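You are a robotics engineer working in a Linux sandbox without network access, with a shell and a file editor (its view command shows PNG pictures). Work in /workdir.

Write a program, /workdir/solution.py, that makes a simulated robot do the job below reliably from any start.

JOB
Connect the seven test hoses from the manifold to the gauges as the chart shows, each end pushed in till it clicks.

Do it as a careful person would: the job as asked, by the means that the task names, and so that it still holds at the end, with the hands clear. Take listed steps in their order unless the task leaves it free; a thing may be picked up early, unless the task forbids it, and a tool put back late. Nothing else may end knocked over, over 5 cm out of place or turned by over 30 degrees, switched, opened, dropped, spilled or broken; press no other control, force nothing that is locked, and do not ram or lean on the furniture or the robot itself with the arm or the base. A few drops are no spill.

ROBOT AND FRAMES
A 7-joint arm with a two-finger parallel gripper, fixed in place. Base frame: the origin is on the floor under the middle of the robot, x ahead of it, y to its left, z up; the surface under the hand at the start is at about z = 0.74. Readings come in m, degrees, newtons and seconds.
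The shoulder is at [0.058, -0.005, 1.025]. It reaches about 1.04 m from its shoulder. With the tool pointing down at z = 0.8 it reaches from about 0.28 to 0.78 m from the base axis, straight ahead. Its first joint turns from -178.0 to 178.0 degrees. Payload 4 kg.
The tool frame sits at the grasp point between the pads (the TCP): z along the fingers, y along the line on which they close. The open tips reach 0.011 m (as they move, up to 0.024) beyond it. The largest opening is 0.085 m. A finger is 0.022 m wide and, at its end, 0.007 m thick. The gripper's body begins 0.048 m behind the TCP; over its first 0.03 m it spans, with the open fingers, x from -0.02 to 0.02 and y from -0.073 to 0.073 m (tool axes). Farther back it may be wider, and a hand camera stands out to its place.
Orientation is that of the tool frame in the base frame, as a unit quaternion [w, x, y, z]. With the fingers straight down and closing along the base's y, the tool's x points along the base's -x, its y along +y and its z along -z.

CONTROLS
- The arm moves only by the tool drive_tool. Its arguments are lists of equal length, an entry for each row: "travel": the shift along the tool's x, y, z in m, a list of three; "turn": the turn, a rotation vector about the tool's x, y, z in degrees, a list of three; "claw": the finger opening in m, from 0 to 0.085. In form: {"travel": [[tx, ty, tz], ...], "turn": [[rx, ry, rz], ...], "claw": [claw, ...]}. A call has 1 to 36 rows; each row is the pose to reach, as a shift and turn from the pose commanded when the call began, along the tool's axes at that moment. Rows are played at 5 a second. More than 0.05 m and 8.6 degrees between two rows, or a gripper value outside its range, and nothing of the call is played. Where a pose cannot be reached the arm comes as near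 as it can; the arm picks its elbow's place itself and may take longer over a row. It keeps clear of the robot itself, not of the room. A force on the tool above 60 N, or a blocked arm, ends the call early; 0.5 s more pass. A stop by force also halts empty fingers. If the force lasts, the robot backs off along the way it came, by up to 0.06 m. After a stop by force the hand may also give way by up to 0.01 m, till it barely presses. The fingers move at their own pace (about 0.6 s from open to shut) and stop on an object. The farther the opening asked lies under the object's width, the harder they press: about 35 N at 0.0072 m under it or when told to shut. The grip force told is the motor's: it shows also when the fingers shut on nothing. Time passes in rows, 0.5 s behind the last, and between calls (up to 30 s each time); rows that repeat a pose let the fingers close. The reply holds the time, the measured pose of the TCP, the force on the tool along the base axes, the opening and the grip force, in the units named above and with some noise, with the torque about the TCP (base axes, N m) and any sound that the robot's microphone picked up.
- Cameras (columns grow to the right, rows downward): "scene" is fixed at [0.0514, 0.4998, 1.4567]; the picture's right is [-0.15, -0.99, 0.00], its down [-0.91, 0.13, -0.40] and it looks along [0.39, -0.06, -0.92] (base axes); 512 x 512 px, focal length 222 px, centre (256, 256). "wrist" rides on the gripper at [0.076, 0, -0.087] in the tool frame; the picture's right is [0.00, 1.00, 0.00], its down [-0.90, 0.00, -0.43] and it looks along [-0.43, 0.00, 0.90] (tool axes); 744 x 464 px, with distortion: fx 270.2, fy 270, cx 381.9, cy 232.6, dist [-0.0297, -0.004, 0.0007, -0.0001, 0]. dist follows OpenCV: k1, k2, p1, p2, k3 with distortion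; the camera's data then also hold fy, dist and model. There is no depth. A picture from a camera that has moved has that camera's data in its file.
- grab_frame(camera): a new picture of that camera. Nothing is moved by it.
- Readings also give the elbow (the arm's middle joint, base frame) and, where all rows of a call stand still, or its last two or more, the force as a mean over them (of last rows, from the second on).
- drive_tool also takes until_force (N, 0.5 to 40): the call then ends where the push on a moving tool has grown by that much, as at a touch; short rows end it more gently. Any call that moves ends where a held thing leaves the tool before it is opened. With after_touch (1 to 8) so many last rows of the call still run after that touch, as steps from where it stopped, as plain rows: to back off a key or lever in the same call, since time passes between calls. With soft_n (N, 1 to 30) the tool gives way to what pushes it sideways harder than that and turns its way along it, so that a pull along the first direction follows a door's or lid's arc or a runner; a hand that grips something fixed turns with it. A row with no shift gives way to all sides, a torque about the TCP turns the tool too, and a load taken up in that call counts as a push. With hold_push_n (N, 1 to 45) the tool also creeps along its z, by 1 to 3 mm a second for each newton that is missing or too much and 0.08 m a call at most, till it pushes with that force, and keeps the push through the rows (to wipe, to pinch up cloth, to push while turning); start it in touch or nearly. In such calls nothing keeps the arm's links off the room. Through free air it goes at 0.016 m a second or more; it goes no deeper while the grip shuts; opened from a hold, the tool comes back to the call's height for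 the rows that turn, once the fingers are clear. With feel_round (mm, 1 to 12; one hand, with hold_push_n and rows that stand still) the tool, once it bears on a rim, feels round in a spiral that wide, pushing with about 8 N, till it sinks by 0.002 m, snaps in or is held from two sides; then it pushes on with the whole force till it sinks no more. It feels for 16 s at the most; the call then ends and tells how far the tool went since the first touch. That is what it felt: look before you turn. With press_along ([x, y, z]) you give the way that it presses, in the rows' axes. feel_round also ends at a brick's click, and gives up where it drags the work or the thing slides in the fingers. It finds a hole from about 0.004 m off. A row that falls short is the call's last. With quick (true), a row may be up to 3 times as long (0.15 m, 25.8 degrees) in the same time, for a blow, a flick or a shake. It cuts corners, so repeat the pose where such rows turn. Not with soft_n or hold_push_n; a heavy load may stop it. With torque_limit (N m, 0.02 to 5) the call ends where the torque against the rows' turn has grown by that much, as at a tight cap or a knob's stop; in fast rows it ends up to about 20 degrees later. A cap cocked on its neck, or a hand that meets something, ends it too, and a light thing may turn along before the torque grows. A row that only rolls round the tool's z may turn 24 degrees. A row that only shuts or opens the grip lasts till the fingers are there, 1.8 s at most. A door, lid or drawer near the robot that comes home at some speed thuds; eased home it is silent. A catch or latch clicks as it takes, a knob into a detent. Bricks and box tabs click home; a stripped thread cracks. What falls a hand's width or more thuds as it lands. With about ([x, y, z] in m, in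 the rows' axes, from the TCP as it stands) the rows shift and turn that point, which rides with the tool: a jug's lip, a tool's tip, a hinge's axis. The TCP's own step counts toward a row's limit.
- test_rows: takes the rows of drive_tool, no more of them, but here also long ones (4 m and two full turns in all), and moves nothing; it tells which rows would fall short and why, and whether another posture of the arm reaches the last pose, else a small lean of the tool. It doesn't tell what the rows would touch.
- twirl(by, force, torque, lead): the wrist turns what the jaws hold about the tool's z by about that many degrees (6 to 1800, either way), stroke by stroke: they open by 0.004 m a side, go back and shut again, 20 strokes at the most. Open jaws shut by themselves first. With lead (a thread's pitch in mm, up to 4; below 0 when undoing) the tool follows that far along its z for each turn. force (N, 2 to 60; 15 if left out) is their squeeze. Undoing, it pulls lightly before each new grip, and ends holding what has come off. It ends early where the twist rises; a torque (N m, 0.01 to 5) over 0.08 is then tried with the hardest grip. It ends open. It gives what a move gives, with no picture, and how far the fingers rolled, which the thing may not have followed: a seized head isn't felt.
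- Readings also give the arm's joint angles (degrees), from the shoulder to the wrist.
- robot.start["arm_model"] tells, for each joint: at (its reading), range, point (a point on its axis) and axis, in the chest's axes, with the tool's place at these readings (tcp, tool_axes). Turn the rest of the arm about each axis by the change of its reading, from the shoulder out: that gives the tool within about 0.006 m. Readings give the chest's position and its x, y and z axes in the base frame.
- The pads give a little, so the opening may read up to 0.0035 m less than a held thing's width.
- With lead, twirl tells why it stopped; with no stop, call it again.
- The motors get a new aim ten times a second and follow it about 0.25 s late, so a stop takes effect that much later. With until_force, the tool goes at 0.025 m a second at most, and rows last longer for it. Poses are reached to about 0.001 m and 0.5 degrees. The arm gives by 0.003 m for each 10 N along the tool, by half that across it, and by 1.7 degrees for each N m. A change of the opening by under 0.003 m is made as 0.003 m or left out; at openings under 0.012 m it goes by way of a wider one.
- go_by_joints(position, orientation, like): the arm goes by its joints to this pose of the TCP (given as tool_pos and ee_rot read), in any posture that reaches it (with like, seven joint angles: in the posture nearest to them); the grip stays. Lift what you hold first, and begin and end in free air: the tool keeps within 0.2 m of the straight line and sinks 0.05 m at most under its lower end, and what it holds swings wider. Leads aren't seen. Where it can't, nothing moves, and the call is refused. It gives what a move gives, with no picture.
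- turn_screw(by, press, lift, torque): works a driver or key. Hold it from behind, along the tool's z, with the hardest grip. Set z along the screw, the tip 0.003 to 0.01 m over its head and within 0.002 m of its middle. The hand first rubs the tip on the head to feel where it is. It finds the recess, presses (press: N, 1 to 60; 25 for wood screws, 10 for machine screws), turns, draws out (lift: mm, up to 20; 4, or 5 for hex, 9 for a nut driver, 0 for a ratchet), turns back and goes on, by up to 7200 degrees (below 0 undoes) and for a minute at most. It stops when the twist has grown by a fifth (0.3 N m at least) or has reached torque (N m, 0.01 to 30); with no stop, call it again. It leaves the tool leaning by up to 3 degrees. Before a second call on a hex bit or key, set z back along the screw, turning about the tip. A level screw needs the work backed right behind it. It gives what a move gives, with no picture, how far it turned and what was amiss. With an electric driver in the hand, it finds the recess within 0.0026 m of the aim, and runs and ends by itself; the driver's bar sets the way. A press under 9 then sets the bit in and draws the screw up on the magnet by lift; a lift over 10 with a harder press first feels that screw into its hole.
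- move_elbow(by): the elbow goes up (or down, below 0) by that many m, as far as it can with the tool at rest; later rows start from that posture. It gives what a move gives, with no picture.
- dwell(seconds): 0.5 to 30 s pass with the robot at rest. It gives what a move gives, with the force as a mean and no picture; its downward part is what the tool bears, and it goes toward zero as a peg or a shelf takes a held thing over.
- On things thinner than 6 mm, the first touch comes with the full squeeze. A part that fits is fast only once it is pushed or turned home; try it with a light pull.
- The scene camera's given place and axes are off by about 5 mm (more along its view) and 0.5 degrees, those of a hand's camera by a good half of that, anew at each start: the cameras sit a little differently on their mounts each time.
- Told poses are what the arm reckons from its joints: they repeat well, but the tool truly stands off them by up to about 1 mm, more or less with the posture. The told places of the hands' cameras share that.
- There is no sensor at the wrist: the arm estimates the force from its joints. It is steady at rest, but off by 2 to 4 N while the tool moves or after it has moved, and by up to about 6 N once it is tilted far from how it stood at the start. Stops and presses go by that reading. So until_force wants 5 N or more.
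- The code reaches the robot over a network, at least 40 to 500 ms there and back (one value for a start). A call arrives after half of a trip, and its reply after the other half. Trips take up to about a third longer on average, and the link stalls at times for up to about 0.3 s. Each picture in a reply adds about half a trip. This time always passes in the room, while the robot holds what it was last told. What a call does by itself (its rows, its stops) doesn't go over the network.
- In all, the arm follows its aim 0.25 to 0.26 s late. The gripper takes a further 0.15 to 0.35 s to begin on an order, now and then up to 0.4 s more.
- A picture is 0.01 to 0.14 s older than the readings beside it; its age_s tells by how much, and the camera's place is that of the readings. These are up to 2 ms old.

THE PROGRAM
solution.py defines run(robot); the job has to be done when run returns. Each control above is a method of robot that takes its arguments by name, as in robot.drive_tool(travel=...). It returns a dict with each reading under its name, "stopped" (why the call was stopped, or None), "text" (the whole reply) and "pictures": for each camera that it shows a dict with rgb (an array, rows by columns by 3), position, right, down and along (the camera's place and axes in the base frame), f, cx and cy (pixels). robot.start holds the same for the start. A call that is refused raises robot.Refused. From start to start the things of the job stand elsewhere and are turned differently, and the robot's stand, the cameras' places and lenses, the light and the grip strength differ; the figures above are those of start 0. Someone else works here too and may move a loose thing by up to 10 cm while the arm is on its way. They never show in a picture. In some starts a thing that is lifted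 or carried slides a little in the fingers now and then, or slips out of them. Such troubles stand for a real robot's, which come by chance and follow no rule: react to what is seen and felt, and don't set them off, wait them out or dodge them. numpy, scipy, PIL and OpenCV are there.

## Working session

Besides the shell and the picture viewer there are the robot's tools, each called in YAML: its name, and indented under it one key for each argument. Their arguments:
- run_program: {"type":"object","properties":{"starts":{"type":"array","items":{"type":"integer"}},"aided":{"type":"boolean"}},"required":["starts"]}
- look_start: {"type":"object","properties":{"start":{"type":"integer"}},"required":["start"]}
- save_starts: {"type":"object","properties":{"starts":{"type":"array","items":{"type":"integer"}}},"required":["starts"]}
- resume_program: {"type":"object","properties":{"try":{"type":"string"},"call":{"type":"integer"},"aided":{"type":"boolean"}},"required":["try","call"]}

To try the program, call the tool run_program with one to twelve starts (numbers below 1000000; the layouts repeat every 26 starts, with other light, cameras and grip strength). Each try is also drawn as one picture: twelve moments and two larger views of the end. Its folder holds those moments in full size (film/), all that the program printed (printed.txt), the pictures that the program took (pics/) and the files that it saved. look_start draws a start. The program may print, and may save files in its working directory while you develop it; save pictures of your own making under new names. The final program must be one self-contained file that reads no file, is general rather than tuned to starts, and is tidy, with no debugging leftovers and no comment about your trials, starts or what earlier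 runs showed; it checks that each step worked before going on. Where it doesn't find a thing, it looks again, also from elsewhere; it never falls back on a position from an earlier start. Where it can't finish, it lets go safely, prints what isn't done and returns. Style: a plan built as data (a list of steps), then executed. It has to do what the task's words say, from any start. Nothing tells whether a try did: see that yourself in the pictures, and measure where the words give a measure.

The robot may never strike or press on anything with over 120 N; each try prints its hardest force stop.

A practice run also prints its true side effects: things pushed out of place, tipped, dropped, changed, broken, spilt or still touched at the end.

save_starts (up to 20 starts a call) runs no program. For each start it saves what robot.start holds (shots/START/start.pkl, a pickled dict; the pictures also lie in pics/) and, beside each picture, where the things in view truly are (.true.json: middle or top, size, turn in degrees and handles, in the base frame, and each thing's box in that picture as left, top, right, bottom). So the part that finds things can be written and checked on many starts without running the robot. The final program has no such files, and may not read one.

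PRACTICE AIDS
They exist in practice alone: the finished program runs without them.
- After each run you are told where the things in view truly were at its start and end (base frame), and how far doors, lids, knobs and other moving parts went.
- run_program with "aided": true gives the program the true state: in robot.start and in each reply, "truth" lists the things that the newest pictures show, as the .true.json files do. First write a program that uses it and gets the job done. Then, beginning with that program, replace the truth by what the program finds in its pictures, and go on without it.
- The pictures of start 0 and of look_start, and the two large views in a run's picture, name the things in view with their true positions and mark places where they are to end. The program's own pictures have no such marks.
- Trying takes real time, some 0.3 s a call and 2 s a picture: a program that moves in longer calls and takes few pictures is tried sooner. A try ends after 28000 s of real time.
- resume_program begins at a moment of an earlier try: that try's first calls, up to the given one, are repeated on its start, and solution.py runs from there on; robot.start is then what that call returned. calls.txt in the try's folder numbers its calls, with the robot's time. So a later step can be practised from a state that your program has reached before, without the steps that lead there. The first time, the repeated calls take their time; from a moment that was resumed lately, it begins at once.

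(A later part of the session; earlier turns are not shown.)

```bash
cd /workdir && cat src/a_base.py src/b_arm.py src/c_picture.py
```

```text
"""Connect the seven test hoses from the manifold to the gauges as the chart shows.

The bench frame has its origin on the table under the manifold's middle port,
x along the ports from A to G, y toward the gauges and z up.
"""
from collections import namedtuple
from functools import partial

import cv2
import numpy as np
from scipy import ndimage, optimize, spatial
from scipy.spatial.transform import Rotation

TABLE = 0.74
PORT_HEIGHT = 0.042
PORT_PITCH = 0.045
GAUGE_ROW = 0.13
TABLE_EDGE = -0.165
HOSE_LENGTH = 0.336
MAST = np.array([-0.053, 0.177, 1.52])
HUES = {"red": 3, "orange": 28, "yellow": 71, "green": 142, "blue": 245}

# The chart: for each hose, its manifold port and its gauge.
CHART = {"red": ("A", "RELIEF"), "blue": ("B", "HIGH"), "yellow": ("C", "TOOL"), "green": ("D", "LOW"),
         "white": ("E", "INLET"), "orange": ("F", "PILOT"), "black": ("G", "RETURN")}
PORTS = [*"ABCDEFG", "HIGH", "LOW", "RELIEF", "PILOT", "TOOL", "RETURN", "INLET"]
ENDS = {colour: [PORTS.index(name) for name in names] for colour, names in CHART.items()}

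UP = np.array([0.0, 0.0, 1.0])
Pose = namedtuple("Pose", "p R")
Plug = namedtuple("Plug", "centre way score")
Hose = namedtuple("Hose", "points seen plugs")


class Setback(Exception):
    """A step did not work out and may be tried again."""


# ---------------------------------------------------------------- geometry

def unit(v):
    v = np.asarray(v, float)
    return v / np.maximum(np.linalg.norm(v, axis=-1, keepdims=True), 1e-12)


def dot(a, b):
    return (a * b).sum(-1)


def heading(angle):
    """Level unit vectors for angles in radians."""
    return np.stack([np.cos(angle), np.sin(angle), np.zeros_like(angle)], -1)


def turn(axis, degrees):
    return Rotation.from_rotvec(np.radians(degrees) * unit(axis)).as_matrix()


def frame(z, x):
    """Axes (as columns) with the given z, and x as near as can be to the given one."""
    z = unit(z)
    x = unit(x - z * dot(x, z)[..., None])
    return np.stack([x, np.cross(z, x), np.broadcast_to(z, x.shape)], -1)


def shifted(pose, by):
    return Pose(pose.p + by, pose.R)


def between(a, b, step=0.04, degrees=8.0):
    """Poses from a (left out) to b, no farther apart than the given step and turn."""
    w = Rotation.from_matrix(a.R.T @ b.R).as_rotvec()
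    n = int(np.ceil(max(np.linalg.norm(b.p - a.p) / step, np.degrees(np.linalg.norm(w)) / degrees, 0.5)))
    return [Pose(a.p + (b.p - a.p) * k / n, a.R @ Rotation.from_rotvec(w * k / n).as_matrix())
            for k in range(1, n + 1)]


def through(start, poses, step=0.04, degrees=8.0):
    rows = []
    for pose in poses:
        rows += between(rows[-1] if rows else start, pose, step, degrees)
    return rows


def pick_out(poses, k):
    return Pose(poses.p[k], poses.R[k])


def stacked(poses):
    return Pose(np.array([pose.p for pose in poses]), np.array([pose.R for pose in poses]))


def combinations(*choices):
    """Every combination of the choices, as one flat array for each."""
    return [values.ravel() for values in np.meshgrid(*choices)]


def over(value, limit):
    return np.maximum(value - limit, 0)


def curve(start, out, end, back):
    """Points on a smooth curve that leaves start by out and arrives at end against back."""
    t = np.linspace(0, 1, 60)[:, None]
    return (1 - t) ** 3 * start + 3 * t * (1 - t) * ((1 - t) * (start + out) + t * (end + back)) + t ** 3 * end


def read_pose(reply):
    w, x, y, z = reply["ee_rot"]
    return Pose(np.array(reply["tool_pos"], float), Rotation.from_quat([x, y, z, w]).as_matrix())


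def lattice(centre, ex, ey, half_x, half_y, step):
    """A grid of points in a plane, as rows along ey and columns along ex."""
    nx, ny = round(half_x / step), round(half_y / step)
    ys, xs = np.mgrid[-ny:ny + 1, -nx:nx + 1] * step
    return centre + xs[..., None] * ex + ys[..., None] * ey


# ---------------------------------------------------------------- the arm

class Kinematics:
    """The arm's joints, for many postures at once."""

    def __init__(self, start):
        model = start["arm_model"]
        axes, origin = np.array(start["chest axes"]).T, np.array(start["chest position"])
        self.zero = np.radians(model["at"])
        self.limit = np.radians(model["range"])
        self.points = np.array(model["point"]) @ axes.T + origin
        self.axes = unit(np.array(model["axis"]) @ axes.T)
        self.tool = Pose(axes @ model["tcp"] + origin, axes @ np.array(model["tool_axes"]).T)

    def forward(self, q):
        R, t = np.broadcast_to(np.eye(3), (len(q), 3, 3)), np.zeros((len(q), 3))
        points, axes = [], []
        for i, (point, axis) in enumerate(zip(self.points, self.axes)):
            points.append(R @ point + t)
            axes.append(R @ axis)
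            R = R @ Rotation.from_rotvec((q[:, i, None] - self.zero[i]) * axis).as_matrix()
            t = points[-1] - R @ point
        return R @ self.tool.p + t, R @ self.tool.R, np.stack(points, 1), np.stack(axes, 1)

    def mast_gap(self, q):
        """How far the arm's links stay from the mast on the pedestal and from its head."""
        tcp, _, points, _ = self.forward(q)
        corners = [points[:, 1], points[:, 3], points[:, 5], tcp]
        links = np.concatenate([np.linspace(a, b, 12) for a, b in zip(corners, corners[1:])])
        pole = np.linalg.norm((links - MAST)[..., :2], axis=-1) - 0.09
        return np.minimum(pole, np.linalg.norm(links - MAST - [0.04, 0, 0], axis=-1) - 0.125).min(0)

    def solve(self, p, R, margin=4.0):
        """Elbow-up postures for tool poses, and whether they reach them within the limits.

        Toward the mast, the elbow swivels so that the arm reaches around it.
        """
        wrist = p - 0.31 * R[:, :, 2] - self.points[0]
        q = np.tile([0.0, 0.6, 0.0, 1.4, 0.0, 1.0, 0.0], (len(p), 1))
        bearing = np.arctan2(wrist[:, 1], wrist[:, 0])
        swivel = -np.clip(2 * (bearing - np.radians(80)), 0, np.radians(85))
        q[:, 0], q[:, 2] = bearing + swivel / 2, swivel
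        axes = self.forward(q)[3]
        tool_z, forearm = R[:, :, 2], -axes[:, 4]
        hinge = unit(np.cross(forearm, tool_z))
        q[:, 4] = np.arctan2(dot(np.cross(axes[:, 5], hinge), axes[:, 4]), dot(axes[:, 5], hinge))
        q[:, 5] = np.arccos(np.clip(dot(forearm, tool_z), -1, 1))
        _, now, _, axes = self.forward(q)
        q[:, 6] = np.arctan2(dot(np.cross(now[:, :, 0], R[:, :, 0]), axes[:, 6]), dot(now[:, :, 0], R[:, :, 0]))
        low, high = (self.limit + np.radians([margin, -margin])).T
        low[3] = np.radians(12 + margin)
        for k in range(24):
            q = np.clip(q, low, high)
            tcp, now, points, axes = self.forward(q)
            error = np.hstack([p - tcp, 0.3 * Rotation.from_matrix(R @ now.transpose(0, 2, 1)).as_rotvec()])
            if k == 23:
                break
            J = np.concatenate([np.cross(axes, tcp[:, None] - points), 0.3 * axes], 2)
            drift = np.zeros_like(q)
            drift[:, 2] = 0.3 * (swivel - q[:, 2]) * (k < 14)
            for _ in range(2):
                rest = error - np.einsum("nj,njk->nk", drift, J)
                gram = J.transpose(0, 2, 1) @ J + 2e-4 * np.eye(6)
                step = drift + (J @ np.linalg.solve(gram, rest[..., None]))[..., 0]
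                free = ~(((q <= low) & (step < 0)) | ((q >= high) & (step > 0)))
                J, drift = J * free[..., None], drift * free
            q = q + step * np.minimum(1, 0.4 / np.maximum(abs(step).max(1, keepdims=True), 1e-9))
        return q, (np.linalg.norm(error, axis=1) < 0.002) & (abs(q[:, 2] - swivel) < np.radians(50)) & (self.mast_gap(q) > 0)


class Arm:
    """Moves the tool through poses given in the base frame and takes pictures."""

    def __init__(self, robot):
        self.robot = robot
        self.joints = Kinematics(robot.start)
        self.reply = robot.start
        self.aim = read_pose(robot.start)
        self.claw = 0.085
        self.clicks = 0
        self.mount = np.zeros(6)
        self.balance = np.ones(3, np.float32)
        self.eyes = []
        self._note_eye(Picture(robot.start["pictures"]["wrist"]))

    @property
    def pose(self):
        return read_pose(self.reply)

    @property
    def posture(self):
        return np.radians(self.reply["joint angles"])

    @property
    def force(self):
        return np.array(self.reply.get("mean force", self.reply["wrist_force"]))

    @property
    def opening(self):
        return self.reply["opening"]

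    def _note(self, reply):
        self.reply = reply
        sounds = " ".join(line for line in reply["text"].splitlines() if line.startswith("heard"))
        self.clicks += "snap" in sounds or "click" in sounds

    def _note_eye(self, picture):
        """Keep the hand camera's told pose in the tool frame, as a median over the pictures."""
        tool = self.pose
        self.eyes.append(np.c_[tool.R.T @ picture.told.R, tool.R.T @ (picture.told.p - tool.p)])
        eye = np.median(self.eyes, 0)
        self.eye = Pose(eye[:, 3], Rotation.from_matrix(eye[:, :3]).as_matrix())

    def _rows(self, rows):
        return {"travel": [(self.aim.R.T @ (row.p - self.aim.p)).tolist() for row in rows],
                "turn": [Rotation.from_matrix(self.aim.R.T @ row.R).as_rotvec(degrees=True).tolist() for row in rows],
                "claw": [self.claw] * len(rows)}

    def move(self, *poses, claw=None, step=0.03, degrees=7.0, rest=0):
        """Go straight through the poses."""
        if claw is not None:
            self.claw = float(claw)
        rows = through(self.aim, poses or [self.aim], step, degrees)
        rows += rows[-1:] * rest
        while rows:
            part, rows = rows[:20], rows[20:]
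            self._note(self.robot.drive_tool(**self._rows(part)))
            self.aim = part[-1]
            if self.reply["stopped"] or "out of reach" in self.reply["text"]:
                self.aim = self.pose
                raise Setback("the hand was stopped or fell short")

    def lower(self, by, force, step):
        """Go straight down by so much, or till the hand meets something. Tells whether it did."""
        rows = between(self.aim, shifted(self.aim, -by * UP), max(step, by / 30))
        self._note(self.robot.drive_tool(**self._rows(rows), until_force=force))
        if "out of reach" in self.reply["text"]:
            self.aim = self.pose
            raise Setback("the hand fell short")
        self.aim = shifted(self.aim, (self.pose.p - self.aim.p) * UP) if self.reply["stopped"] else rows[-1]
        return bool(self.reply["stopped"])

    def swing(self, pose, posture):
        """Go to a pose in free air by the joints."""
        x, y, z, w = Rotation.from_matrix(pose.R).as_quat()
        try:
            self._note(self.robot.go_by_joints(position=pose.p.tolist(), orientation=[w, x, y, z],
                                               like=np.degrees(posture).tolist()))
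        except self.robot.Refused:
            raise Setback("the arm found no way to a pose") from None
        self.aim = pose
        if self.reply["stopped"] or np.linalg.norm(self.pose.p - pose.p) > 0.005:
            self.aim = self.pose
            raise Setback("the arm was stopped on its way")

    def wait(self, seconds):
        self._note(self.robot.dwell(seconds=seconds))

    def look(self, camera="wrist"):
        picture = Picture(self.robot.grab_frame(camera=camera)["pictures"][camera])
        if camera == "wrist":
            self._note_eye(picture)
            axes = picture.told.R @ self.eye.R.T
            picture.tool = Pose(picture.told.p - axes @ self.eye.p, axes)
            picture.rgb *= self.balance
            picture.remount(self.mount)
            picture.hide_fingers(self.opening)
        return picture


# ---------------------------------------------------------------- pictures

def sample(image, uv):
    """Bilinear values of an image at pixel positions of any shape."""
    flat = np.asarray(uv, np.float32).reshape(-1, 2)
    padded = np.zeros((-(-max(len(flat), 1) // 1024) * 1024, 2), np.float32)
    padded[:len(flat)] = flat
    values = cv2.remap(image, padded.reshape(-1, 1024, 2), None, cv2.INTER_LINEAR, borderValue=0)
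    return values.reshape(-1, *image.shape[2:])[:len(flat)].reshape(*uv.shape[:-1], *image.shape[2:])


class Picture:
    """A picture with its camera's lens and place."""

    def __init__(self, data):
        self.rgb = np.array(data["rgb"], np.float32)
        self.focal = np.array([data["f"], data.get("fy", data["f"])])
        self.centre = np.array([data["cx"], data["cy"]])
        self.dist = np.array(data.get("dist", np.zeros(5)), float)
        axes = np.stack([data["right"], data["down"], data["along"]], 1)
        self.told = Pose(np.array(data["position"], float), Rotation.from_matrix(axes).as_matrix())
        self.position, self.axes = self.told
        self.clear = np.ones(self.rgb.shape[:2], np.float32)
        self.tool = None
        self.maps = {}

    def remount(self, error):
        """Allow for a shift and turn of the camera on its mount."""
        self.position = self.told.p + self.told.R @ error[:3]
        self.axes = self.told.R @ Rotation.from_rotvec(error[3:]).as_matrix()

    def hide_fingers(self, opening):
        """Mark the part of the picture that the gripper covers."""
        outline = np.array([(-2, 22), (9, 22), (17, 7), (17, -14), (33, -18), (64, -70), (-50, -70), (-50, -47),
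                            (-7, -47), (-7, -18), (-2, -16)]) / 1000
        for side in (-1, 1):
            points = np.c_[np.full(len(outline), 0.011), side * (outline[:, 0] + opening / 2), outline[:, 1]]
            uv = self.project(self.tool.p + points @ self.tool.R.T)
            cv2.fillPoly(self.clear, [uv.round().astype(np.int32)], 0)

    def project(self, points):
        local = ((points - self.position) @ self.axes).astype(np.float32)
        depth = np.maximum(local[..., 2], 1e-3)
        x, y = local[..., 0] / depth, local[..., 1] / depth
        k1, k2, p1, p2, k3 = self.dist.tolist()
        r2 = np.minimum(x * x + y * y, 4.0)
        scale = 1 + r2 * (k1 + r2 * (k2 + r2 * k3)) + 2 * (p1 * y + p2 * x)
        (fx, fy), (cx, cy) = self.focal.tolist(), self.centre.tolist()
        return np.stack([(x * scale + p2 * r2) * fx + cx, (y * scale + p1 * r2) * fy + cy], -1)

    def shows(self, uv):
        """Whether pixels lie in the picture and beside the fingers."""
        return sample(self.clear, uv) > 0.99

    def rays(self, uv):
        lens = np.array([[self.focal[0], 0, self.centre[0]], [0, self.focal[1], self.centre[1]], [0, 0, 1]])
        flat = cv2.undistortPointsIter(np.asarray(uv, float).reshape(-1, 1, 2), lens, self.dist, None, None,
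                                       (cv2.TERM_CRITERIA_COUNT, 12, 0))[:, 0]
        return unit(np.c_[flat, np.ones(len(flat))] @ self.axes.T)

    def tones(self):
        """Log colours, in which an edge looks the same in light and shade."""
        if "tones" not in self.maps:
            self.maps["tones"] = np.log(cv2.GaussianBlur(self.rgb, (0, 0), 0.6) + 25)
        return self.maps["tones"]

    def tint(self, colour):
        """How strongly each pixel has a hose's colour, from 0 to about 1."""
        if colour not in self.maps:
            rgb = cv2.GaussianBlur(self.rgb, (0, 0), 0.7)
            warm, green = rgb[..., 0] - rgb[..., 1], rgb[..., 1] - rgb[..., 2]
            saturation = np.hypot(warm, green) / (rgb.max(2) + 15)
            if colour in HUES:
                off = abs((np.degrees(np.arctan2(green, warm)) - HUES[colour] + 180) % 360 - 180)
                width = 13 if colour in ("red", "orange") else 24
                tint = np.clip((saturation - 0.06) / 0.33, 0, 1.2) * np.clip((width - off) / 6 + 0.5, 0, 1)
            else:
                level, pure = (rgb.min(2), 225) if colour == "white" else (255 - rgb.max(2), 215)
                ground = cv2.medianBlur(np.clip(level, 0, 255).astype(np.uint8), 31).astype(np.float32)
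                ground = np.minimum(ground, cv2.morphologyEx(level, cv2.MORPH_OPEN, np.ones((9, 9))))
                full = np.clip(pure - ground, 25, 80)
                tint = np.clip((level - ground - 3) / full, 0, 1.2) * np.clip((0.28 - saturation) / 0.1, 0, 1)
            self.maps[colour] = tint.astype(np.float32)
        return self.maps[colour]
```

```bash
cd /workdir && cat src/d_bench.py src/e1_hose.py src/e2_grasp.py
```

```text
# ---------------------------------------------------------------- the bench

class Bench:
    """Where the manifold and the gauge box stand."""

    def __init__(self, x, y, yaw):
        self.origin = np.array([x, y, TABLE])
        self.yaw = yaw
        self.ey = heading(yaw)
        self.ex = np.cross(self.ey, UP)
        self.axes = np.stack([self.ex, self.ey, UP], 1)
        self.ports = self.world([[(i - 3) * PORT_PITCH, row, PORT_HEIGHT] for row in (0, GAUGE_ROW) for i in range(7)])

    def world(self, points):
        return self.origin + np.asarray(points) @ self.axes.T

    def local(self, points):
        return (points - self.origin) @ self.axes

    def surface(self, points):
        """The height of the table or fixture under points."""
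        x, y, _ = np.moveaxis(self.local(points), -1, 0)
        manifold = PORT_HEIGHT * (abs(y + 0.002) < 0.027)
        gauges = np.interp(y, [0.1, 0.162, 0.235, 0.255], [PORT_HEIGHT, PORT_HEIGHT, 0.095, 0.095], 0, 0)
        return TABLE + (abs(x) < 0.162) * (manifold + gauges)


def spot_gauge_box(picture):
    """The bench pose that best explains the blue in a picture, and its score (0 to 1)."""
    red, green, blue = np.moveaxis(picture.rgb + 8, 2, 0)
    blueness = np.clip(((blue - red) / (blue + red) - 0.08) / 0.12, 0, 1) * (blue > green)
    unseen = np.ones_like(blueness)
    xs = np.arange(-3, 4) * PORT_PITCH
    groups = [(1.0, [(1.1 * x, y, z) for x in xs for y, z in ((0.15, 0.042), (0.167, 0.047), (0.245, 0.095))]),
              (-0.5, [(x, 0.195, 0.08) for x in xs]),
              (-0.8, [(x, 0, 0.042) for x in xs] + [(x, 0.29, 0.095) for x in xs[::2]]
               + [(x, y, 0.02) for x in (-0.195, 0.195) for y in (0.11, 0.15, 0.2)])]
    bearing, radius, skew = combinations(
        np.radians(np.arange(-130, 130, 1.0)), np.arange(0.33, 0.8, 0.01), np.radians(np.arange(-40, 41, 4.0)))
    origin, ey = heading(bearing) * radius[:, None] + TABLE * UP, heading(bearing + skew)
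    ex = np.cross(ey, UP)
    score = np.zeros(len(origin))
    for weight, points in groups:
        for x, y, z in points:
            uv = picture.project(origin + x * ex + y * ey + z * UP)
            score += weight / len(points) * (sample(blueness, uv) + 0.5 * (weight < 0) * (1 - sample(unseen, uv)))
    best = score.argmax()
    return Bench(*origin[best, :2], bearing[best] + skew[best]), score[best]


def hole_map(picture, points, step):
    """How much each point of a grid looks like a dark port in its bright nut."""
    light = np.log(sample(picture.rgb[..., :2].sum(2), picture.project(points)) + 30)
    n = int(0.008 / step)
    radius = np.hypot(*np.mgrid[-n:n + 1, -n:n + 1]) * step
    hole, rim, nut = (np.clip((r - radius) / step + 0.5, 0, 1) for r in (0.0042, 0.0048, 0.007))
    kernel = (nut - rim) / (nut - rim).sum() - hole / hole.sum()
    return cv2.filter2D(light, -1, kernel.astype(np.float32))


def match_ports(picture, rough):
    """The bench pose near a rough one at which the fourteen ports match best, and its score."""
    step, middle = 0.001, np.array([0, GAUGE_ROW / 2, PORT_HEIGHT])
    grid = lattice(rough.world(middle), rough.ex, rough.ey, 0.22, 0.15, step)
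    holes = cv2.GaussianBlur(np.clip(hole_map(picture, grid, step), 0, 0.6), (0, 0), 1.5)
    shifts = lattice(np.zeros(2), *np.eye(2), 0.05, 0.05, 0.002).reshape(-1, 2)
    best = (-1,)
    for skew in np.arange(-14, 14.1, 0.75):
        pattern = ((rough.local(rough.ports) - middle) @ turn(UP, skew).T)[:, :2]
        for scale in (0.975, 1.0, 1.025):
            score = sample(holes, (scale * pattern + shifts[:, None] + [0.22, 0.15]) / step).mean(1)
            best = max(best, (score.max(), skew, *shifts[score.argmax()]))
    score, skew, x, y = best
    origin = rough.world(middle + [x, y, 0] - turn(UP, skew) @ middle)
    return Bench(*origin[:2], rough.yaw + np.radians(skew)), score


def spot_port(picture, port, reach):
    """The pixel of the empty port within reach of where it is expected, or None."""
    step, rim = 0.0004, 20
    grid = lattice(port, *np.eye(3)[:2], reach + rim * step, reach + rim * step, step)
    if not picture.shows(picture.project(grid[::4, ::4])).all():
        return None
    holes, grid = hole_map(picture, grid, step)[rim:-rim, rim:-rim], grid[rim:-rim, rim:-rim]
    if holes[1:-1, 1:-1].max() < max(holes.max(), 0.4):
        return None
    weight = np.maximum(holes - 0.85 * holes.max(), 0)[..., None]
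    return picture.project((weight * grid).sum((0, 1)) / weight.sum())


def calibrate(pictures, rough):
    """The bench pose and the hand camera's mounting error that fit the ports seen in all pictures."""
    def misfit(values):
        ports = Bench(*values[:3]).ports
        for picture in pictures:
            picture.remount(values[3:])
        errors = [picture.project(ports[k]) - uv for picture, k, uv in sightings]
        return np.concatenate(errors + [values[3:] * [60, 60, 30, 50, 50, 50]])

    def slopes(values):
        return np.stack([misfit(values + d) - misfit(values - d) for d in 1e-4 * np.eye(9)], 1) / 2e-4

    values = np.r_[rough.origin[:2], rough.yaw, np.zeros(6)]
    for reach in (0.009, 0.004):
        sightings = [(picture, k, spot_port(picture, port, reach))
                     for picture in pictures for k, port in enumerate(Bench(*values[:3]).ports)]
        sightings = [sighting for sighting in sightings if sighting[2] is not None]
        if len(sightings) < 30:
            raise Setback("too few ports were seen")
        values = optimize.least_squares(misfit, values, slopes, loss="cauchy", f_scale=0.5).x
        error = np.median(abs(misfit(values)))
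    if error > 0.5:
        raise Setback("the ports that were seen do not fit together")
    return Bench(*values[:3]), values[3:]


# ---------------------------------------------------------------- hoses and plugs

LOOSE_CUES = {"hex outline": 0.2, "hex ridges": 0.1, "hex end": 0.1, "hex blots": -0.2, "nose": 0.1, "tip": 0.05,
              "ferrule": 0.1, "hose edges": 0.1, "collar edge": 0.05, "hose": 0.25, "collar": 0.1, "collar ends": 0.15,
              "tinted ferrule": -0.12, "tinted hex": -0.08}
HELD_CUES = {"hex ridges": 0.25, "hex end": 0.15, "hex back": 0.1, "hex blots": -0.25, "nose": 0.25, "tip": 0.1,
             "ferrule": 0.1, "ferrule end": 0.08, "hose edges": 0.05, "collar sides": 0.07}


def across(way, upward=UP):
    """Two unit vectors square to a direction: one sideways, one upward."""
    first = unit(np.cross(upward + [1e-4, 2e-4, 0], way))
    return first, np.cross(way, first)


def hose_match(pictures, colour, points, ways):
    """How well the pictures show a hose of this colour running through points, from 0 to 1."""
    total, weight = 0.0, 0.0
    for picture in pictures:
        side = 0.005 * unit(np.cross(ways, points - picture.position))
        uv = picture.project(np.stack([points, points + side, points - side]))
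        middle, left, right = sample(picture.tint(colour), uv)
        seen = picture.shows(uv[0])
        total = total + seen * np.sqrt(np.clip(middle - 0.8 * np.maximum(left, right), 0, 1) + 0.01)
        weight = weight + seen
    return ((total + 0.15) / (weight + 0.6)) ** 2


def trace_hose(pictures, colour, start, way, ceiling, length=HOSE_LENGTH, step=0.006, beam=300):
    """Follow a hose in space from one ferrule. Gives its points and how well each was seen."""
    bends = np.radians([0] + [9] * 6 + [19] * 6 + [31] * 6)[:, None]
    around = np.radians([0] + [*range(0, 360, 60), *range(30, 360, 60), *range(0, 360, 60)])[:, None]
    paths, seen, ways, gain = start[None, None], np.ones((1, 1)), way[None], np.zeros(1)
    for _ in range(round(length / step)):
        first, second = (axis[:, None] for axis in across(ways))
        ways = np.cos(bends) * ways[:, None] + np.sin(bends) * (np.cos(around) * first + np.sin(around) * second)
        points = paths[:, -1, None] + step * ways
        match = hose_match(pictures, colour, points, ways)
        height = points[..., 2] - TABLE
        astray = 100 * np.maximum(0.002 - height, 0) + 8 * np.maximum(height - ceiling, 0)
        gain = (gain[:, None] + 0.7 * np.tanh(match / 0.4) - 0.9 * bends[:, 0] ** 2 - astray).ravel()
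        points, ways, match = points.reshape(-1, 3), ways.reshape(-1, 3), match.ravel()
        order = np.argsort(-gain)[:8 * beam]
        cells = np.round(np.c_[points[order] / 0.0025, ways[order] / 0.3]) @ 307.0 ** np.arange(6)
        keep = order[np.sort(np.unique(cells, return_index=True)[1])[:beam]]
        parents = keep // len(bends)
        paths = np.concatenate([paths[parents], points[keep, None]], 1)
        seen, ways, gain = np.c_[seen[parents], match[keep]], ways[keep], gain[keep]
    return paths[0], seen[0]


def plug_cues(picture, colour, centre, way, roll, weights, upward=UP):
    """For plug poses, how well one picture shows their outline and colours, and what its word is worth.

    At a roll of zero, a flat of the hexagon faces upward.
    """
    sight = centre - picture.position
    side = unit(np.cross(way, sight))
    front = np.cross(way, side)
    axes = np.stack([way, side, front], 1) / 1000
    pixel = np.linalg.norm(sight, axis=1)[:, None, None] / picture.focal[0]
    first, second = across(way, upward)
    twist = (roll + np.arctan2(dot(front, first), dot(front, second)) + np.pi / 6) % (np.pi / 3) - np.pi / 6
    twist = np.degrees(twist)[:, None]

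    def surface(along, radius, angle):
        """Points on the plug: mm along it, mm from its axis, degrees from the side that faces the camera."""
        local = np.broadcast_arrays(along, radius * np.sin(np.radians(angle)), radius * np.cos(np.radians(angle)))
        return centre[:, None] + np.stack(local, -1) @ axes

    def contrast(one, other):
        uv = picture.project(np.stack([one, other]))
        one, other = sample(picture.tones(), uv)
        seen = picture.shows(uv).all(0)
        jump = np.linalg.norm(((one - other) * seen[..., None]).sum(1), axis=1) / np.maximum(seen.sum(1), 1)
        return np.where(seen.any(1), jump / (jump + 0.2), 0.4)

    def edge(points, normal):
        return contrast(points + pixel * normal[:, None], points - pixel * normal[:, None])

    def sides(along, radius, angles=(-90, 90)):
        return np.mean([edge(surface(np.array(along), radius, angle), side) for angle in angles], 0)

    def tint(along, radius, angle):
        uv = picture.project(surface(np.array(along), np.array(radius), np.array(angle)))
        return np.where(picture.shows(uv), np.minimum(sample(picture.tint(colour), uv), 1), 0.4).mean(1)

    def face(along, angles):
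        """Points on the hexagon's flats."""
        angles = np.array(angles)
        return surface(along, 7.5 / np.cos(np.radians((angles + 30) % 60 - 30)), twist + angles)

    stub, hexagon = [-27.5, -30, -33], [-6, -1, 5, 10]
    cues = {
        "hex outline": lambda: sides(hexagon, 8.66, (twist - 90, twist + 90)),
        "hex ridges": lambda: (sides([-6, -3, 0], 8.66, (twist - 30, twist + 30))
                               + sides([4, 7, 10], 8.66, (twist - 30, twist + 30))) / 2,
        "hex end": lambda: np.mean([edge(face(12.2, [a - 12, a + 12]), way) for a in (-60, 0, 60)], 0),
        "hex back": lambda: np.mean([edge(face(-8.2, [a - 12, a + 12]), way) for a in (-60, 0, 60)], 0),
        "hex blots": lambda: np.mean([contrast(face(a, [b]), face(a + 5, [-b])) for a in (-6, -1, 5) for b in (-15, 15)], 0),
        "nose": lambda: sides([17, 19, 21, 23], 3.5),
        "tip": lambda: edge(surface(25, 2.6, np.array([-40, 0, 40])), way),
        "ferrule": lambda: sides([-23, -20, -17], 4.4),
        "ferrule end": lambda: edge(surface(-24.6, 4.4, np.array([-50, -25, 0, 25, 50])), way),
        "hose edges": lambda: sides(stub, 2.3),
        "collar edge": lambda: edge(face(-8.5, [-55, -28, 0, 28, 55]), way),
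        "collar sides": lambda: sides([-11.7, -10.3], 6),
        "hose": lambda: tint(stub, 0, 0) - 0.8 * np.maximum(tint(stub, 6, -90), tint(stub, 6, 90)),
        "collar": lambda: tint(-11, 6, [-30, 0, 30]),
        "collar ends": lambda: np.minimum(tint(-11, 6, [-55, -70]), tint(-11, 6, [55, 70])),
        "tinted ferrule": lambda: tint([-22.5, -22.5, -20, -20], 4.4, [-15, 15, -30, 30]),
        "tinted hex": lambda: tint([-5, -5, -5, 3], 7.5, [-40, 0, 40, 0]),
    }
    in_view = picture.shows(picture.project(surface(np.arange(-30, 30, 10), 0, 0))).mean(1)
    score = sum(weight * cues[name]() for name, weight in weights.items())
    return score, in_view ** 2 / np.maximum(pixel[:, 0, 0], 0.0007)


def plug_match(pictures, colour, centre, way, roll, weights=LOOSE_CUES):
    """How well plug poses explain the pictures: about 0.7 for a plug, under 0.45 for anything else."""
    total, weight = 0.0, 250.0
    for picture in pictures:
        if picture.shows(picture.project(centre)).any():
            score, worth = plug_cues(picture, colour, centre, way, roll, weights)
            total, weight = total + worth * score, weight + worth
    return total / weight + np.zeros(len(centre))


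def climb(score, spread, rounds, count):
    """The values that score best, found by sampling around the best so far."""
    random = np.random.default_rng(0)
    mean, cover = np.zeros(len(spread)), np.diag(np.square(spread))
    for _ in range(rounds):
        tries = random.multivariate_normal(mean, cover, count)
        scores = score(tries)
        best = tries[np.argsort(-scores)[:count // 8]]
        cover = 0.75 * (best - mean).T @ (best - mean) / len(best) + 0.15 * cover
        mean = best.mean(0)
    return mean, float(scores.max())


def varied(plug, changes, upward=UP):
    """Centres and directions of a plug shifted along, beside and above itself and turned sideways and upward."""
    axes = np.stack([plug.way, *across(plug.way, upward)])
    return plug.centre + changes[..., :3] @ axes, unit(plug.way + changes[..., 3:5] @ axes[1:])


def fit_plug(pictures, colour, guess, spread=1.0, count=160):
    """Refine the pose of a loose plug."""
    def score(changes):
        centres, ways = varied(guess, changes)
        lowest = centres[:, 2] + np.minimum(0.013 * ways[:, 2] - 0.006, 0.025 * ways[:, 2] - 0.002)
        return plug_match(pictures, colour, centres, ways, changes[:, 5]) - 30 * np.maximum(TABLE - lowest, 0)

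    change, best = climb(score, np.r_[spread * np.array([0.003, 0.0015, 0.0015, 0.14, 0.14]), 0.5], 9, count)
    return Plug(*varied(guess, change), best)


def fit_held(pictures, guess, pivot):
    """Refine the pose (tool frame) of a plug in the fingers, which grip it at a point along its axis."""
    spread = np.array([0.003, 0.0005, 0.001, 0.07, 0.1, 0.25])
    gripped = guess._replace(centre=(guess.centre + pivot * guess.way) * [1, 0, 1])

    def plugs(changes):
        points, ways = varied(gripped, changes, np.array([1.0, 0, 0]))
        return Plug(points - pivot * ways, ways, 0)

    def score(changes):
        total = -0.004 * np.square(changes / spread).sum(1)
        for picture in pictures:
            centres, ways, _ = in_base(plugs(changes), picture.tool)
            total += plug_cues(picture, None, centres, ways, changes[:, 5], HELD_CUES, picture.tool.R[:, 0])[0] / len(pictures)
        return total

    change, best = climb(score, spread, 14, 1200)
    return plugs(change)._replace(score=best)


def best_plugs(pictures, colour, centres, ways, count):
    """The best few distinct plugs among many guesses, each refined."""
    score = plug_match(pictures, colour, centres, ways, 0.0)
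    plugs = []
    while len(plugs) < count and score.max() > 0:
        k = score.argmax()
        plugs.append(fit_plug(pictures, colour, Plug(centres[k], ways[k], 0)))
        score[(np.linalg.norm(centres - centres[k], axis=1) < 0.012) & (ways @ ways[k] > 0.7)] = 0
    return sorted(plugs, key=lambda plug: -plug.score)


def follow_hose(pictures, colour, plug, ceiling):
    """The hose that leaves a known plug, with the plug at its other end."""
    points, seen = trace_hose(pictures, colour, plug.centre - 0.025 * plug.way, -plug.way, ceiling)
    random = np.random.default_rng(0)
    ends = random.integers(len(points) - 9, len(points), 900)
    ways = unit(unit(points[ends] - points[ends - 2]) + random.normal(0, 0.2, (900, 3)))
    centres = points[ends] + ways * random.uniform(0.022, 0.04, (900, 1)) + random.normal(0, 0.001, (900, 3))
    return Hose(points, seen, [plug] + best_plugs(pictures, colour, centres, ways, 2)[:1])


def rating(hose):
    """How sure a found hose is: about 3 for a true one."""
    return 2 * hose.seen.mean() + sum(plug.score for plug in hose.plugs) if hose else 0.0


def find_plugs(pictures, colour, bench):
    """The likeliest plugs of this colour that lie anywhere on the bench."""
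    grid = lattice(bench.world([0, 0.05, 0]), bench.ex, bench.ey, 0.6, 0.33, 0.0025).reshape(-1, 3)
    grid[:, 2] = bench.surface(grid)
    grid = np.vstack([grid + height * UP for height in (0.005, 0.012, 0.02)])
    tint, seen = np.zeros((2, len(grid)))
    for picture in pictures:
        uv = picture.project(grid)
        tint, seen = tint + sample(picture.tint(colour) * picture.clear, uv), seen + picture.shows(uv)
    grid = grid[(tint > 0.35 * (0.5 + seen)) & (seen > 1)]
    ways = heading(np.radians(np.arange(0, 360, 15.0)))
    points, ways = np.repeat(grid, len(ways), 0), np.tile(ways, (len(grid), 1))
    ways = unit(ways - over(points[:, 2] - bench.surface(points), 0.007)[:, None] / 0.04 * UP)
    for back in (0, 0.007, 0.014):
        if len(points):
            keep = hose_match(pictures, colour, points - back * ways, ways) > 0.25
            points, ways = points[keep], ways[keep]
    plugs = best_plugs(pictures, colour, points + 0.028 * ways + 0.001 * UP, ways, 5) if len(points) else []
    return [plug for plug in plugs if plug.score > 0.42]


def find_hose(pictures, colour, bench):
    """A loose hose of this colour anywhere on the bench, or None."""
    hoses = [follow_hose(pictures, colour, plug, 0.012) for plug in find_plugs(pictures, colour, bench)[:3]]
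    return max(hoses, key=rating, default=None)


# ---------------------------------------------------------------- grasps

Grasp = namedtuple("Grasp", "tilt roll depth claw flip")
READY = 0.03
HEXAGON = -0.004
FINGERTIP = 0.0244


def grasp_pose(plug, grasp):
    """The tool pose that takes a plug by its hexagon, leaning back over the hose. Either may be arrays.

    The depth tells how far the fingers' lowest corner reaches past the plug's axis.
    """
    tilt, roll, depth, _, flip = (np.asarray(value, float)[..., None] for value in grasp)
    side, up = across(plug.way)
    normal = np.cos(roll) * up + np.sin(roll) * side
    axes = frame(np.sin(tilt) * plug.way - np.cos(tilt) * normal, flip * (np.cos(tilt) * plug.way + np.sin(tilt) * normal))
    end = plug.centre + (0.010 - 0.011 * np.cos(tilt)) * plug.way + (0.011 * abs(np.sin(tilt)) - depth) * normal
    return Pose(end - FINGERTIP * axes[..., 2], axes)


def in_tool(plug, tool):
    return Plug(tool.R.T @ (plug.centre - tool.p), tool.R.T @ plug.way, plug.score)


def in_base(held, tool):
    return Plug(tool.p + (tool.R @ held.centre[..., None])[..., 0], (tool.R @ held.way[..., None])[..., 0], held.score)


def tip_of(plug):
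    return plug.centre + 0.025 * plug.way


def holding(held, tip, way, lean):
    """The tool pose that puts a held plug's tip at a place, pointing one way, with the hand on the side of lean."""
    axes = frame(way, lean) @ frame(held.way, -UP).T
    return Pose(tip - axes @ tip_of(held), axes)


def pushing_grip():
    """A plug in the tool frame when the fingers are shut on its ferrule, their corners behind the hexagon."""
    way = np.array([np.sin(np.radians(40)), 0, np.cos(np.radians(40))])
    return Plug(np.array([0.011, 0, FINGERTIP]) + 0.012 * way, way, 1.0)
```

```bash
cd /workdir && cat src/f_room.py src/g_motion.py src/h_finder.py
```

```text
# ---------------------------------------------------------------- clearance

FINGER = [(x, y, z, 0) for x in (-11, 0, 11) for y in (0, 7) for z in (24, 14)] + [
    (x * side, y, z, radius) for side in (-1, 1)
    for x, y, z, radius in ((4, 7, 2, 8), (4, 7, -13, 8), (6, 20, -28, 12), (6, 8, -40, 13), (6, 34, -55, 14))]
BODY = [(0, -25, -70, 22), (0, 0, -70, 22), (0, 25, -70, 22), (85, -10, -95, 22), (85, 10, -95, 22),
        (55, 0, -100, 18), (55, -25, -150, 27), (55, 25, -150, 27), (-42, 0, -98, 25)] + [
    (0, 0, z, 46) for z in range(-115, -340, -40)]


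def hand_balls(opening):
    """Centres (tool frame) and radii of balls that make up the hand."""
    fingers = [(x, side * (y + 500 * opening), z, radius) for x, y, z, radius in FINGER for side in (-1, 1)]
    balls = np.array(fingers + BODY) / 1000
    return balls[:, :3], balls[:, 3]


def outside(*beyond):
    """Signed distance from a box, given how far points lie beyond it along each axis."""
    beyond = np.stack(np.broadcast_arrays(*beyond))
    return np.linalg.norm(np.maximum(beyond, 0), axis=0) + np.minimum(beyond.max(0), 0)


def hose_gap(points, hoses):
    """Distance from hoses and their loose plugs."""
    gap = np.full(points.shape[:-1], 0.1)
    plugs = [plug.centre + along * plug.way for hose in hoses for plug in hose.plugs
             for along in (-0.017, -0.007, 0.002, 0.009, 0.018)]
    for cloud, radius in (([point for hose in hoses for point in hose.points], 0.0025), (plugs, 0.008)):
        if cloud:
            gap = np.minimum(gap, spatial.cKDTree(cloud).query(points, distance_upper_bound=0.11)[0] - radius)
    return gap


def without(hose, handle):
    """A hose less the plug or stretch that is to be taken."""
    along = (hose.points - handle.centre) @ handle.way
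    beside = np.linalg.norm(hose.points - handle.centre - along[:, None] * handle.way, axis=1)
    return Hose(hose.points[(abs(along) > 0.045) | (beside > 0.004 + 0.25 * abs(along))], None,
                [plug for plug in hose.plugs if np.linalg.norm(plug.centre - handle.centre) > 0.008])


def guessed(points):
    """A hose that is believed to run through points, but has not been seen there."""
    return Hose(points, np.zeros(len(points)), [])


def arch(ferrule, other):
    return guessed(curve(ferrule, 0.17 * UP, other, 0.17 * UP))


def trailing(ferrule, end):
    return guessed(curve(ferrule, 0.13 * UP, end, 0.3 * (ferrule - end)))


class Room:
    """What is known to be on the bench, and how far the hand stays from it."""

    def __init__(self, bench):
        self.bench = bench
        self.hoses = {}
        self.seated = {}

    def anchors(self, colour):
        return [port for port, owner in self.seated.items() if owner == colour]

    def seated_plug(self, port):
        return Plug(self.bench.ports[port] + 0.013 * UP, -UP, 1.0)

    def ferrule(self, port):
        return self.bench.ports[port] + 0.038 * UP

    def others(self, colour):
        return [hose for name, hose in self.hoses.items() if name != colour]

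    def solid_gap(self, points):
        """Distance from the table, the fixtures, the seated plugs and the space left to the chart."""
        x, y, z = np.moveaxis(self.bench.local(points), -1, 0)
        ends = abs(x) - 0.162
        gaps = [z, outside(ends, abs(y + 0.002) - 0.027, z - PORT_HEIGHT),
                outside(ends, abs(y - 0.1775) - 0.0775, z - PORT_HEIGHT),
                np.maximum(outside(ends, abs(y - 0.2085) - 0.0465, z - 0.105),
                           0.81 * (z - PORT_HEIGHT) - 0.59 * (y - 0.162) - 0.012),
                outside(ends - 0.023, np.minimum(abs(y + 0.002), abs(y - 0.178)) - 0.012, z - 0.01),
                outside(abs(x) - 0.42, 0.89 * (0.27 + 0.5 * over(z, 0.08) - y), z - 0.36)]
        for u, v, _ in self.bench.local(self.bench.ports[list(self.seated)]):
            away = np.hypot(x - u, y - v)
            gaps += [outside(away - 0.0087, z - 0.064), outside(away - 0.0045, z - 0.08)]
        return np.min(gaps, 0)

    def gaps(self, poses, opening, hoses):
        """For tool poses, the hand's least distance from solids, and that of its fingers and its body from hoses."""
        centres, radii = hand_balls(opening)
        points = poses.p[:, None] + centres @ poses.R.transpose(0, 2, 1)
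        soft, fingers = hose_gap(points, hoses) - radii, centres[:, 2] > 0
        return (self.solid_gap(points) - radii).min(1), soft[:, fingers].min(1), soft[:, ~fingers].min(1)


# ---------------------------------------------------------------- moving about the bench

def tilted(facing, tilt, roll=0.0):
    """Tool axes with x toward facing, the fingers tipped that way by tilt and sideways by roll (radians)."""
    tilt, roll = np.asarray(tilt)[..., None], np.asarray(roll)[..., None]
    down = np.sin(roll) * np.cross(UP, facing) - np.cos(roll) * UP
    return frame(np.sin(tilt) * facing + np.cos(tilt) * down, facing)


class Mover:
    """Chooses poses and ways for the hand that the arm can reach and that are clear of the room."""

    def __init__(self, arm):
        self.arm, self.room = arm, None
        self.random = np.random.default_rng(0)
        arm.move(claw=READY)
        self.sight = arm.look()

    def postures(self, poses):
        """Postures for tool poses, with a cost that is infinite out of reach and high near a limit."""
        q, reached = self.arm.joints.solve(poses.p, poses.R)
        _, _, swivel, elbow, twist, wrist, roll = abs(np.degrees(q)).T
        strain = (over(30, wrist) + over(wrist, 103) + over(30, elbow) + over(elbow, 130) + over(roll, 160)
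                  + over(swivel, 15) / 5 + over(twist, 130)) / 15
        return q, np.where(reached, strain, np.inf)

    def inward(self, place):
        return unit((self.arm.joints.points[0] - place) * [1, 1, 0])

    def travel(self, goal):
        """Go to a pose by the joints, by way of raised poses where the direct way is not clear."""
        arm = self.arm
        ends = [shifted(pose, rise * UP + over(rise, 0.1) * self.inward(pose.p) * (self.reach(pose) > 0.62))
                for pose in (arm.pose, goal) for rise in (0.0, 0.06, 0.13, 0.22)]
        q, strain = self.postures(stacked(ends))
        q[0], strain[0] = arm.posture, 0
        routes = [list(dict.fromkeys([0, out, 4 + back, 4])) for out in range(4) for back in range(4)]
        best = (-np.inf, None)
        for route in sorted(routes, key=lambda stops: (len(stops), sum(k % 4 for k in stops))):
            if np.isfinite(strain[route]).all():
                path = np.vstack([np.linspace(q[a], q[b], 25) for a, b in zip(route, route[1:])])
                solid, *soft = self.room.gaps(Pose(*arm.joints.forward(path)[:2]), arm.opening, self.room.others(None))
                soft = np.min(soft, 0)
                margin = min(solid.min() - min(0.03, 0.8 * solid[0], 0.8 * solid[-1]),
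                             0.1 * (soft.min() - min(0.025, soft[0] - 0.003, soft[-1] - 0.003)), 0)
                best = max(best, (margin, route), key=lambda option: option[0])
                if margin == 0:
                    break
        if best[0] < -0.005:
            raise Setback("there is no clear way to a pose")
        for k in best[1][1:]:
            arm.swing(ends[k], q[k])

    def reach(self, poses):
        """How far the wrist is from the shoulder."""
        return np.linalg.norm(poses.p - 0.31 * poses.R[..., 2] - self.arm.joints.points[1], axis=-1)

    def view(self, spot, region, facing=None, leeway=0.03, count=500):
        """Take a picture of a region's points with the hand camera as near as can be to a spot."""
        arm, random = self.arm, self.random
        facing = arm.pose.R[:, 0] if facing is None else facing
        veer = random.normal(0, 1, count) * random.choice([0.1, 0.5, 1.5], count)
        axes = tilted(heading(np.arctan2(facing[1], facing[0]) + veer), random.uniform(-0.35, 0.7, count),
                      random.normal(0, 0.25, count))
        inward = self.inward(spot)
        beyond = over(np.linalg.norm(spot - arm.joints.points[0]), 0.72)
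        stray = random.normal(0, leeway, (count, 3)) + random.exponential(leeway, (count, 1)) * (inward + UP / 2)
        stray = 2 * random.random((count, 1)) ** 2 * stray + random.uniform(0, 1.5 * beyond, (count, 1)) * inward
        poses = Pose(spot + stray - axes @ arm.eye.p, axes)
        local = (region - poses.p[:, None]) @ axes
        uv = self.sight.project(self.sight.tool.p + local @ self.sight.tool.R.T)
        hidden = 1 - np.mean([self.sight.shows(uv + [0, down]) for down in (-20, 0, 20)], (0, 2))
        solid, *soft = self.room.gaps(poses, READY, self.room.others(None))
        cost = (8 * hidden + np.linalg.norm(stray, axis=1) / leeway / 2 + abs(veer) + 2 * (1 + axes[:, 2, 2])
                + np.linalg.norm(uv.mean(1) - self.sight.centre + [0, 90], axis=1) / 300)
        cost[(solid < 0.025) | (np.min(soft, 0) < 0.025) | (self.reach(poses) > 0.72)] = np.inf
        order = np.argsort(cost)[:200]
        q, strain = self.postures(pick_out(poses, order))
        cost = cost[order] + strain + 0.3 * abs(q - arm.posture).max(1)
        for k in np.argsort(cost)[:4]:
            if np.isfinite(cost[k]):
                try:
                    self.travel(pick_out(poses, order[k]))
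                    return arm.look()
                except Setback:
                    continue
        return None

    def views(self, spots, region, facing=None):
        """Pictures from those of the spots that can be reached."""
        pictures = [self.view(spot, region, facing) for spot in spots]
        return [picture for picture in pictures if picture]


# ---------------------------------------------------------------- looking for things

SURE = 2.45


class Finder:
    """Keeps the room up to date by looking at it."""

    def __init__(self, mover):
        self.arm, self.mover = mover.arm, mover

    @property
    def room(self):
        return self.mover.room

    @property
    def bench(self):
        return self.room.bench

    def find_bench(self):
        """Find the ports, and from them how the hand camera sits on its mount."""
        arm, mover = self.arm, self.mover
        mover.room = Room(spot_gauge_box(arm.look("scene"))[0])
        overview = mover.view(self.bench.world([0, 0.08, 0.38]), self.bench.ports, self.bench.ey)
        bench, score = match_ports(overview, self.bench) if overview else (None, 0)
        if score < 0.25:
            raise Setback("the ports are not where the gauge box seemed to be")
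        mover.room = Room(bench)
        spots = (((-0.1, 0.05, 0.24), (-0.7, 0.7)), ((0, 0.11, 0.22), (0, 1)), ((0.1, 0.05, 0.24), (0.7, 0.7)),
                 ((0, -0.05, 0.26), (0, 1)))
        pictures = [mover.view(bench.world(spot), bench.ports, bench.axes[:, :2] @ facing) for spot, facing in spots]
        bench, arm.mount = calibrate([overview, *filter(None, pictures)], bench)
        mover.room = Room(bench)
        table = lattice(bench.world([0, 0.05, 0]), bench.ex, bench.ey, 0.4, 0.1, 0.005)
        uv = overview.project(table[abs(bench.local(table)[..., 0]) > 0.2])
        grey = np.median(sample(overview.rgb, uv[overview.shows(uv)]), 0)
        arm.balance = arm.balance * grey.mean() / grey

    def survey(self, colours):
        """Look over the whole bench for these loose hoses."""
        bench, found = self.bench, {}
        for side in (-1, 1):
            pictures = []
            for x, y in ((0.3, -0.13), (0.18, -0.04), (0.32, 0.04), (0.18, 0.11), (0.3, 0.19))[::side]:
                strip = lattice(bench.world([side * 0.26, y, 0]), bench.ex, bench.ey, 0.16, 0.08, 0.04)
                pictures += self.mover.views([bench.world([side * x, y, 0.27])], strip.reshape(-1, 3), bench.ey)
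            for colour in colours:
                hose = find_hose(pictures, colour, bench)
                if rating(hose) > max(rating(found.get(colour)), 1.9):
                    found[colour] = hose
        self.room.hoses.update(found)
        return found

    def refresh(self, pictures, spared):
        """Find again those loose hoses that the pictures no longer show where they were."""
        for colour, hose in list(self.room.hoses.items()):
            if colour != spared and not self.room.anchors(colour):
                seen = np.sum([picture.shows(picture.project(hose.points)) for picture in pictures], 0) > 1
                match = hose_match(pictures, colour, hose.points, unit(np.gradient(hose.points, axis=0)))
                if seen.sum() > 15 and (match[seen] < 0.2).mean() > 0.35:
                    hose = find_hose(pictures, colour, self.bench)
                    if rating(hose) > 2.1:
                        self.room.hoses[colour] = hose

    def look_around(self, middle, region, facing, height, radius, count):
        """Pictures of a region from spots on a ring above its middle."""
        angles = np.arctan2(facing[1], facing[0]) + np.pi / 2 + np.arange(count) * 2 * np.pi / count
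        return self.mover.views([*(middle * [1, 1, 0] + (TABLE + height) * UP + radius * heading(angles))], region, facing)

    def locate_loose(self, colour):
        """Find a loose hose where it was last known, else anywhere. Gives the pictures that show it."""
        for height in (0.2, 0.3, None, 0.2):
            hose = self.room.hoses.get(colour)
            if height is None:
                self.survey([colour])
            elif hose:
                tips = [tip_of(plug) for plug in hose.plugs]
                middle = np.mean([*tips, hose.points.mean(0)], 0)
                facing = unit(sum(plug.way for plug in hose.plugs) + self.bench.ey * 0.7)
                pictures = self.look_around(middle, np.vstack([hose.points[::8], *tips * 3]), facing, height,
                                            0.4 * height, 2 if height < 0.25 else 3)
                hose = find_hose(pictures, colour, self.bench)
                if rating(hose) > SURE:
                    self.room.hoses[colour] = hose
                    self.refresh(pictures, colour)
                    return pictures
        raise Setback(f"the {colour} hose was not found")

    def locate_free_end(self, colour, port):
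        """Follow a hose from its seated end to its other plug. Gives the pictures that show it."""
        bench, room, top = self.bench, self.room, self.bench.ports[port]
        end = room.hoses[colour].points[-1]
        away = unit((end - top) * [1, 1, 0])
        side = np.cross(UP, away)
        region = np.array([end + along * away + beside * side for along in (-0.08, 0, 0.08) for beside in (-0.07, 0.07)]
                          + [top, top + 0.12 * UP, (top + end) / 2 + 0.1 * UP])
        level = (TABLE - end[2]) * UP + end
        pictures = self.mover.views([level - 0.05 * away + 0.28 * UP + 0.09 * k * side for k in (-1, 1)], region, bench.ey)
        for attempt in range(4):
            hose = follow_hose(pictures, colour, room.seated_plug(port), 0.3)
            plugs = hose.plugs[1:] + [plug for plug in find_plugs(pictures, colour, bench)
                                      if np.linalg.norm(plug.centre - top) < 0.39]
            plug = max(plugs, key=lambda plug: plug.score, default=Plug(end, away, 0))
            if plug.score > 0.55:
                if np.linalg.norm(hose.points[-5:] - plug.centre, axis=1).min() > 0.04:
                    hose = follow_hose(pictures, colour, plug, 0.3)
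                room.hoses[colour] = Hose(hose.points, hose.seen, [plug])
                self.refresh(pictures, colour)
                return pictures
            middle = plug.centre if attempt == 0 and plug.score > 0.4 else top + 0.14 * heading(attempt * 2.1 + bench.yaw)
            region = lattice(middle, bench.ex, bench.ey, 0.08, 0.08, 0.08).reshape(-1, 3)
            pictures = pictures[-4:] + self.look_around(middle, region, bench.ey, 0.22 if attempt == 0 else 0.36, 0.09, 2)
        raise Setback(f"the free end of the {colour} hose was not found")

    def locate(self, colour):
        ports = self.room.anchors(colour)
        return self.locate_free_end(colour, ports[0]) if ports else self.locate_loose(colour)
```

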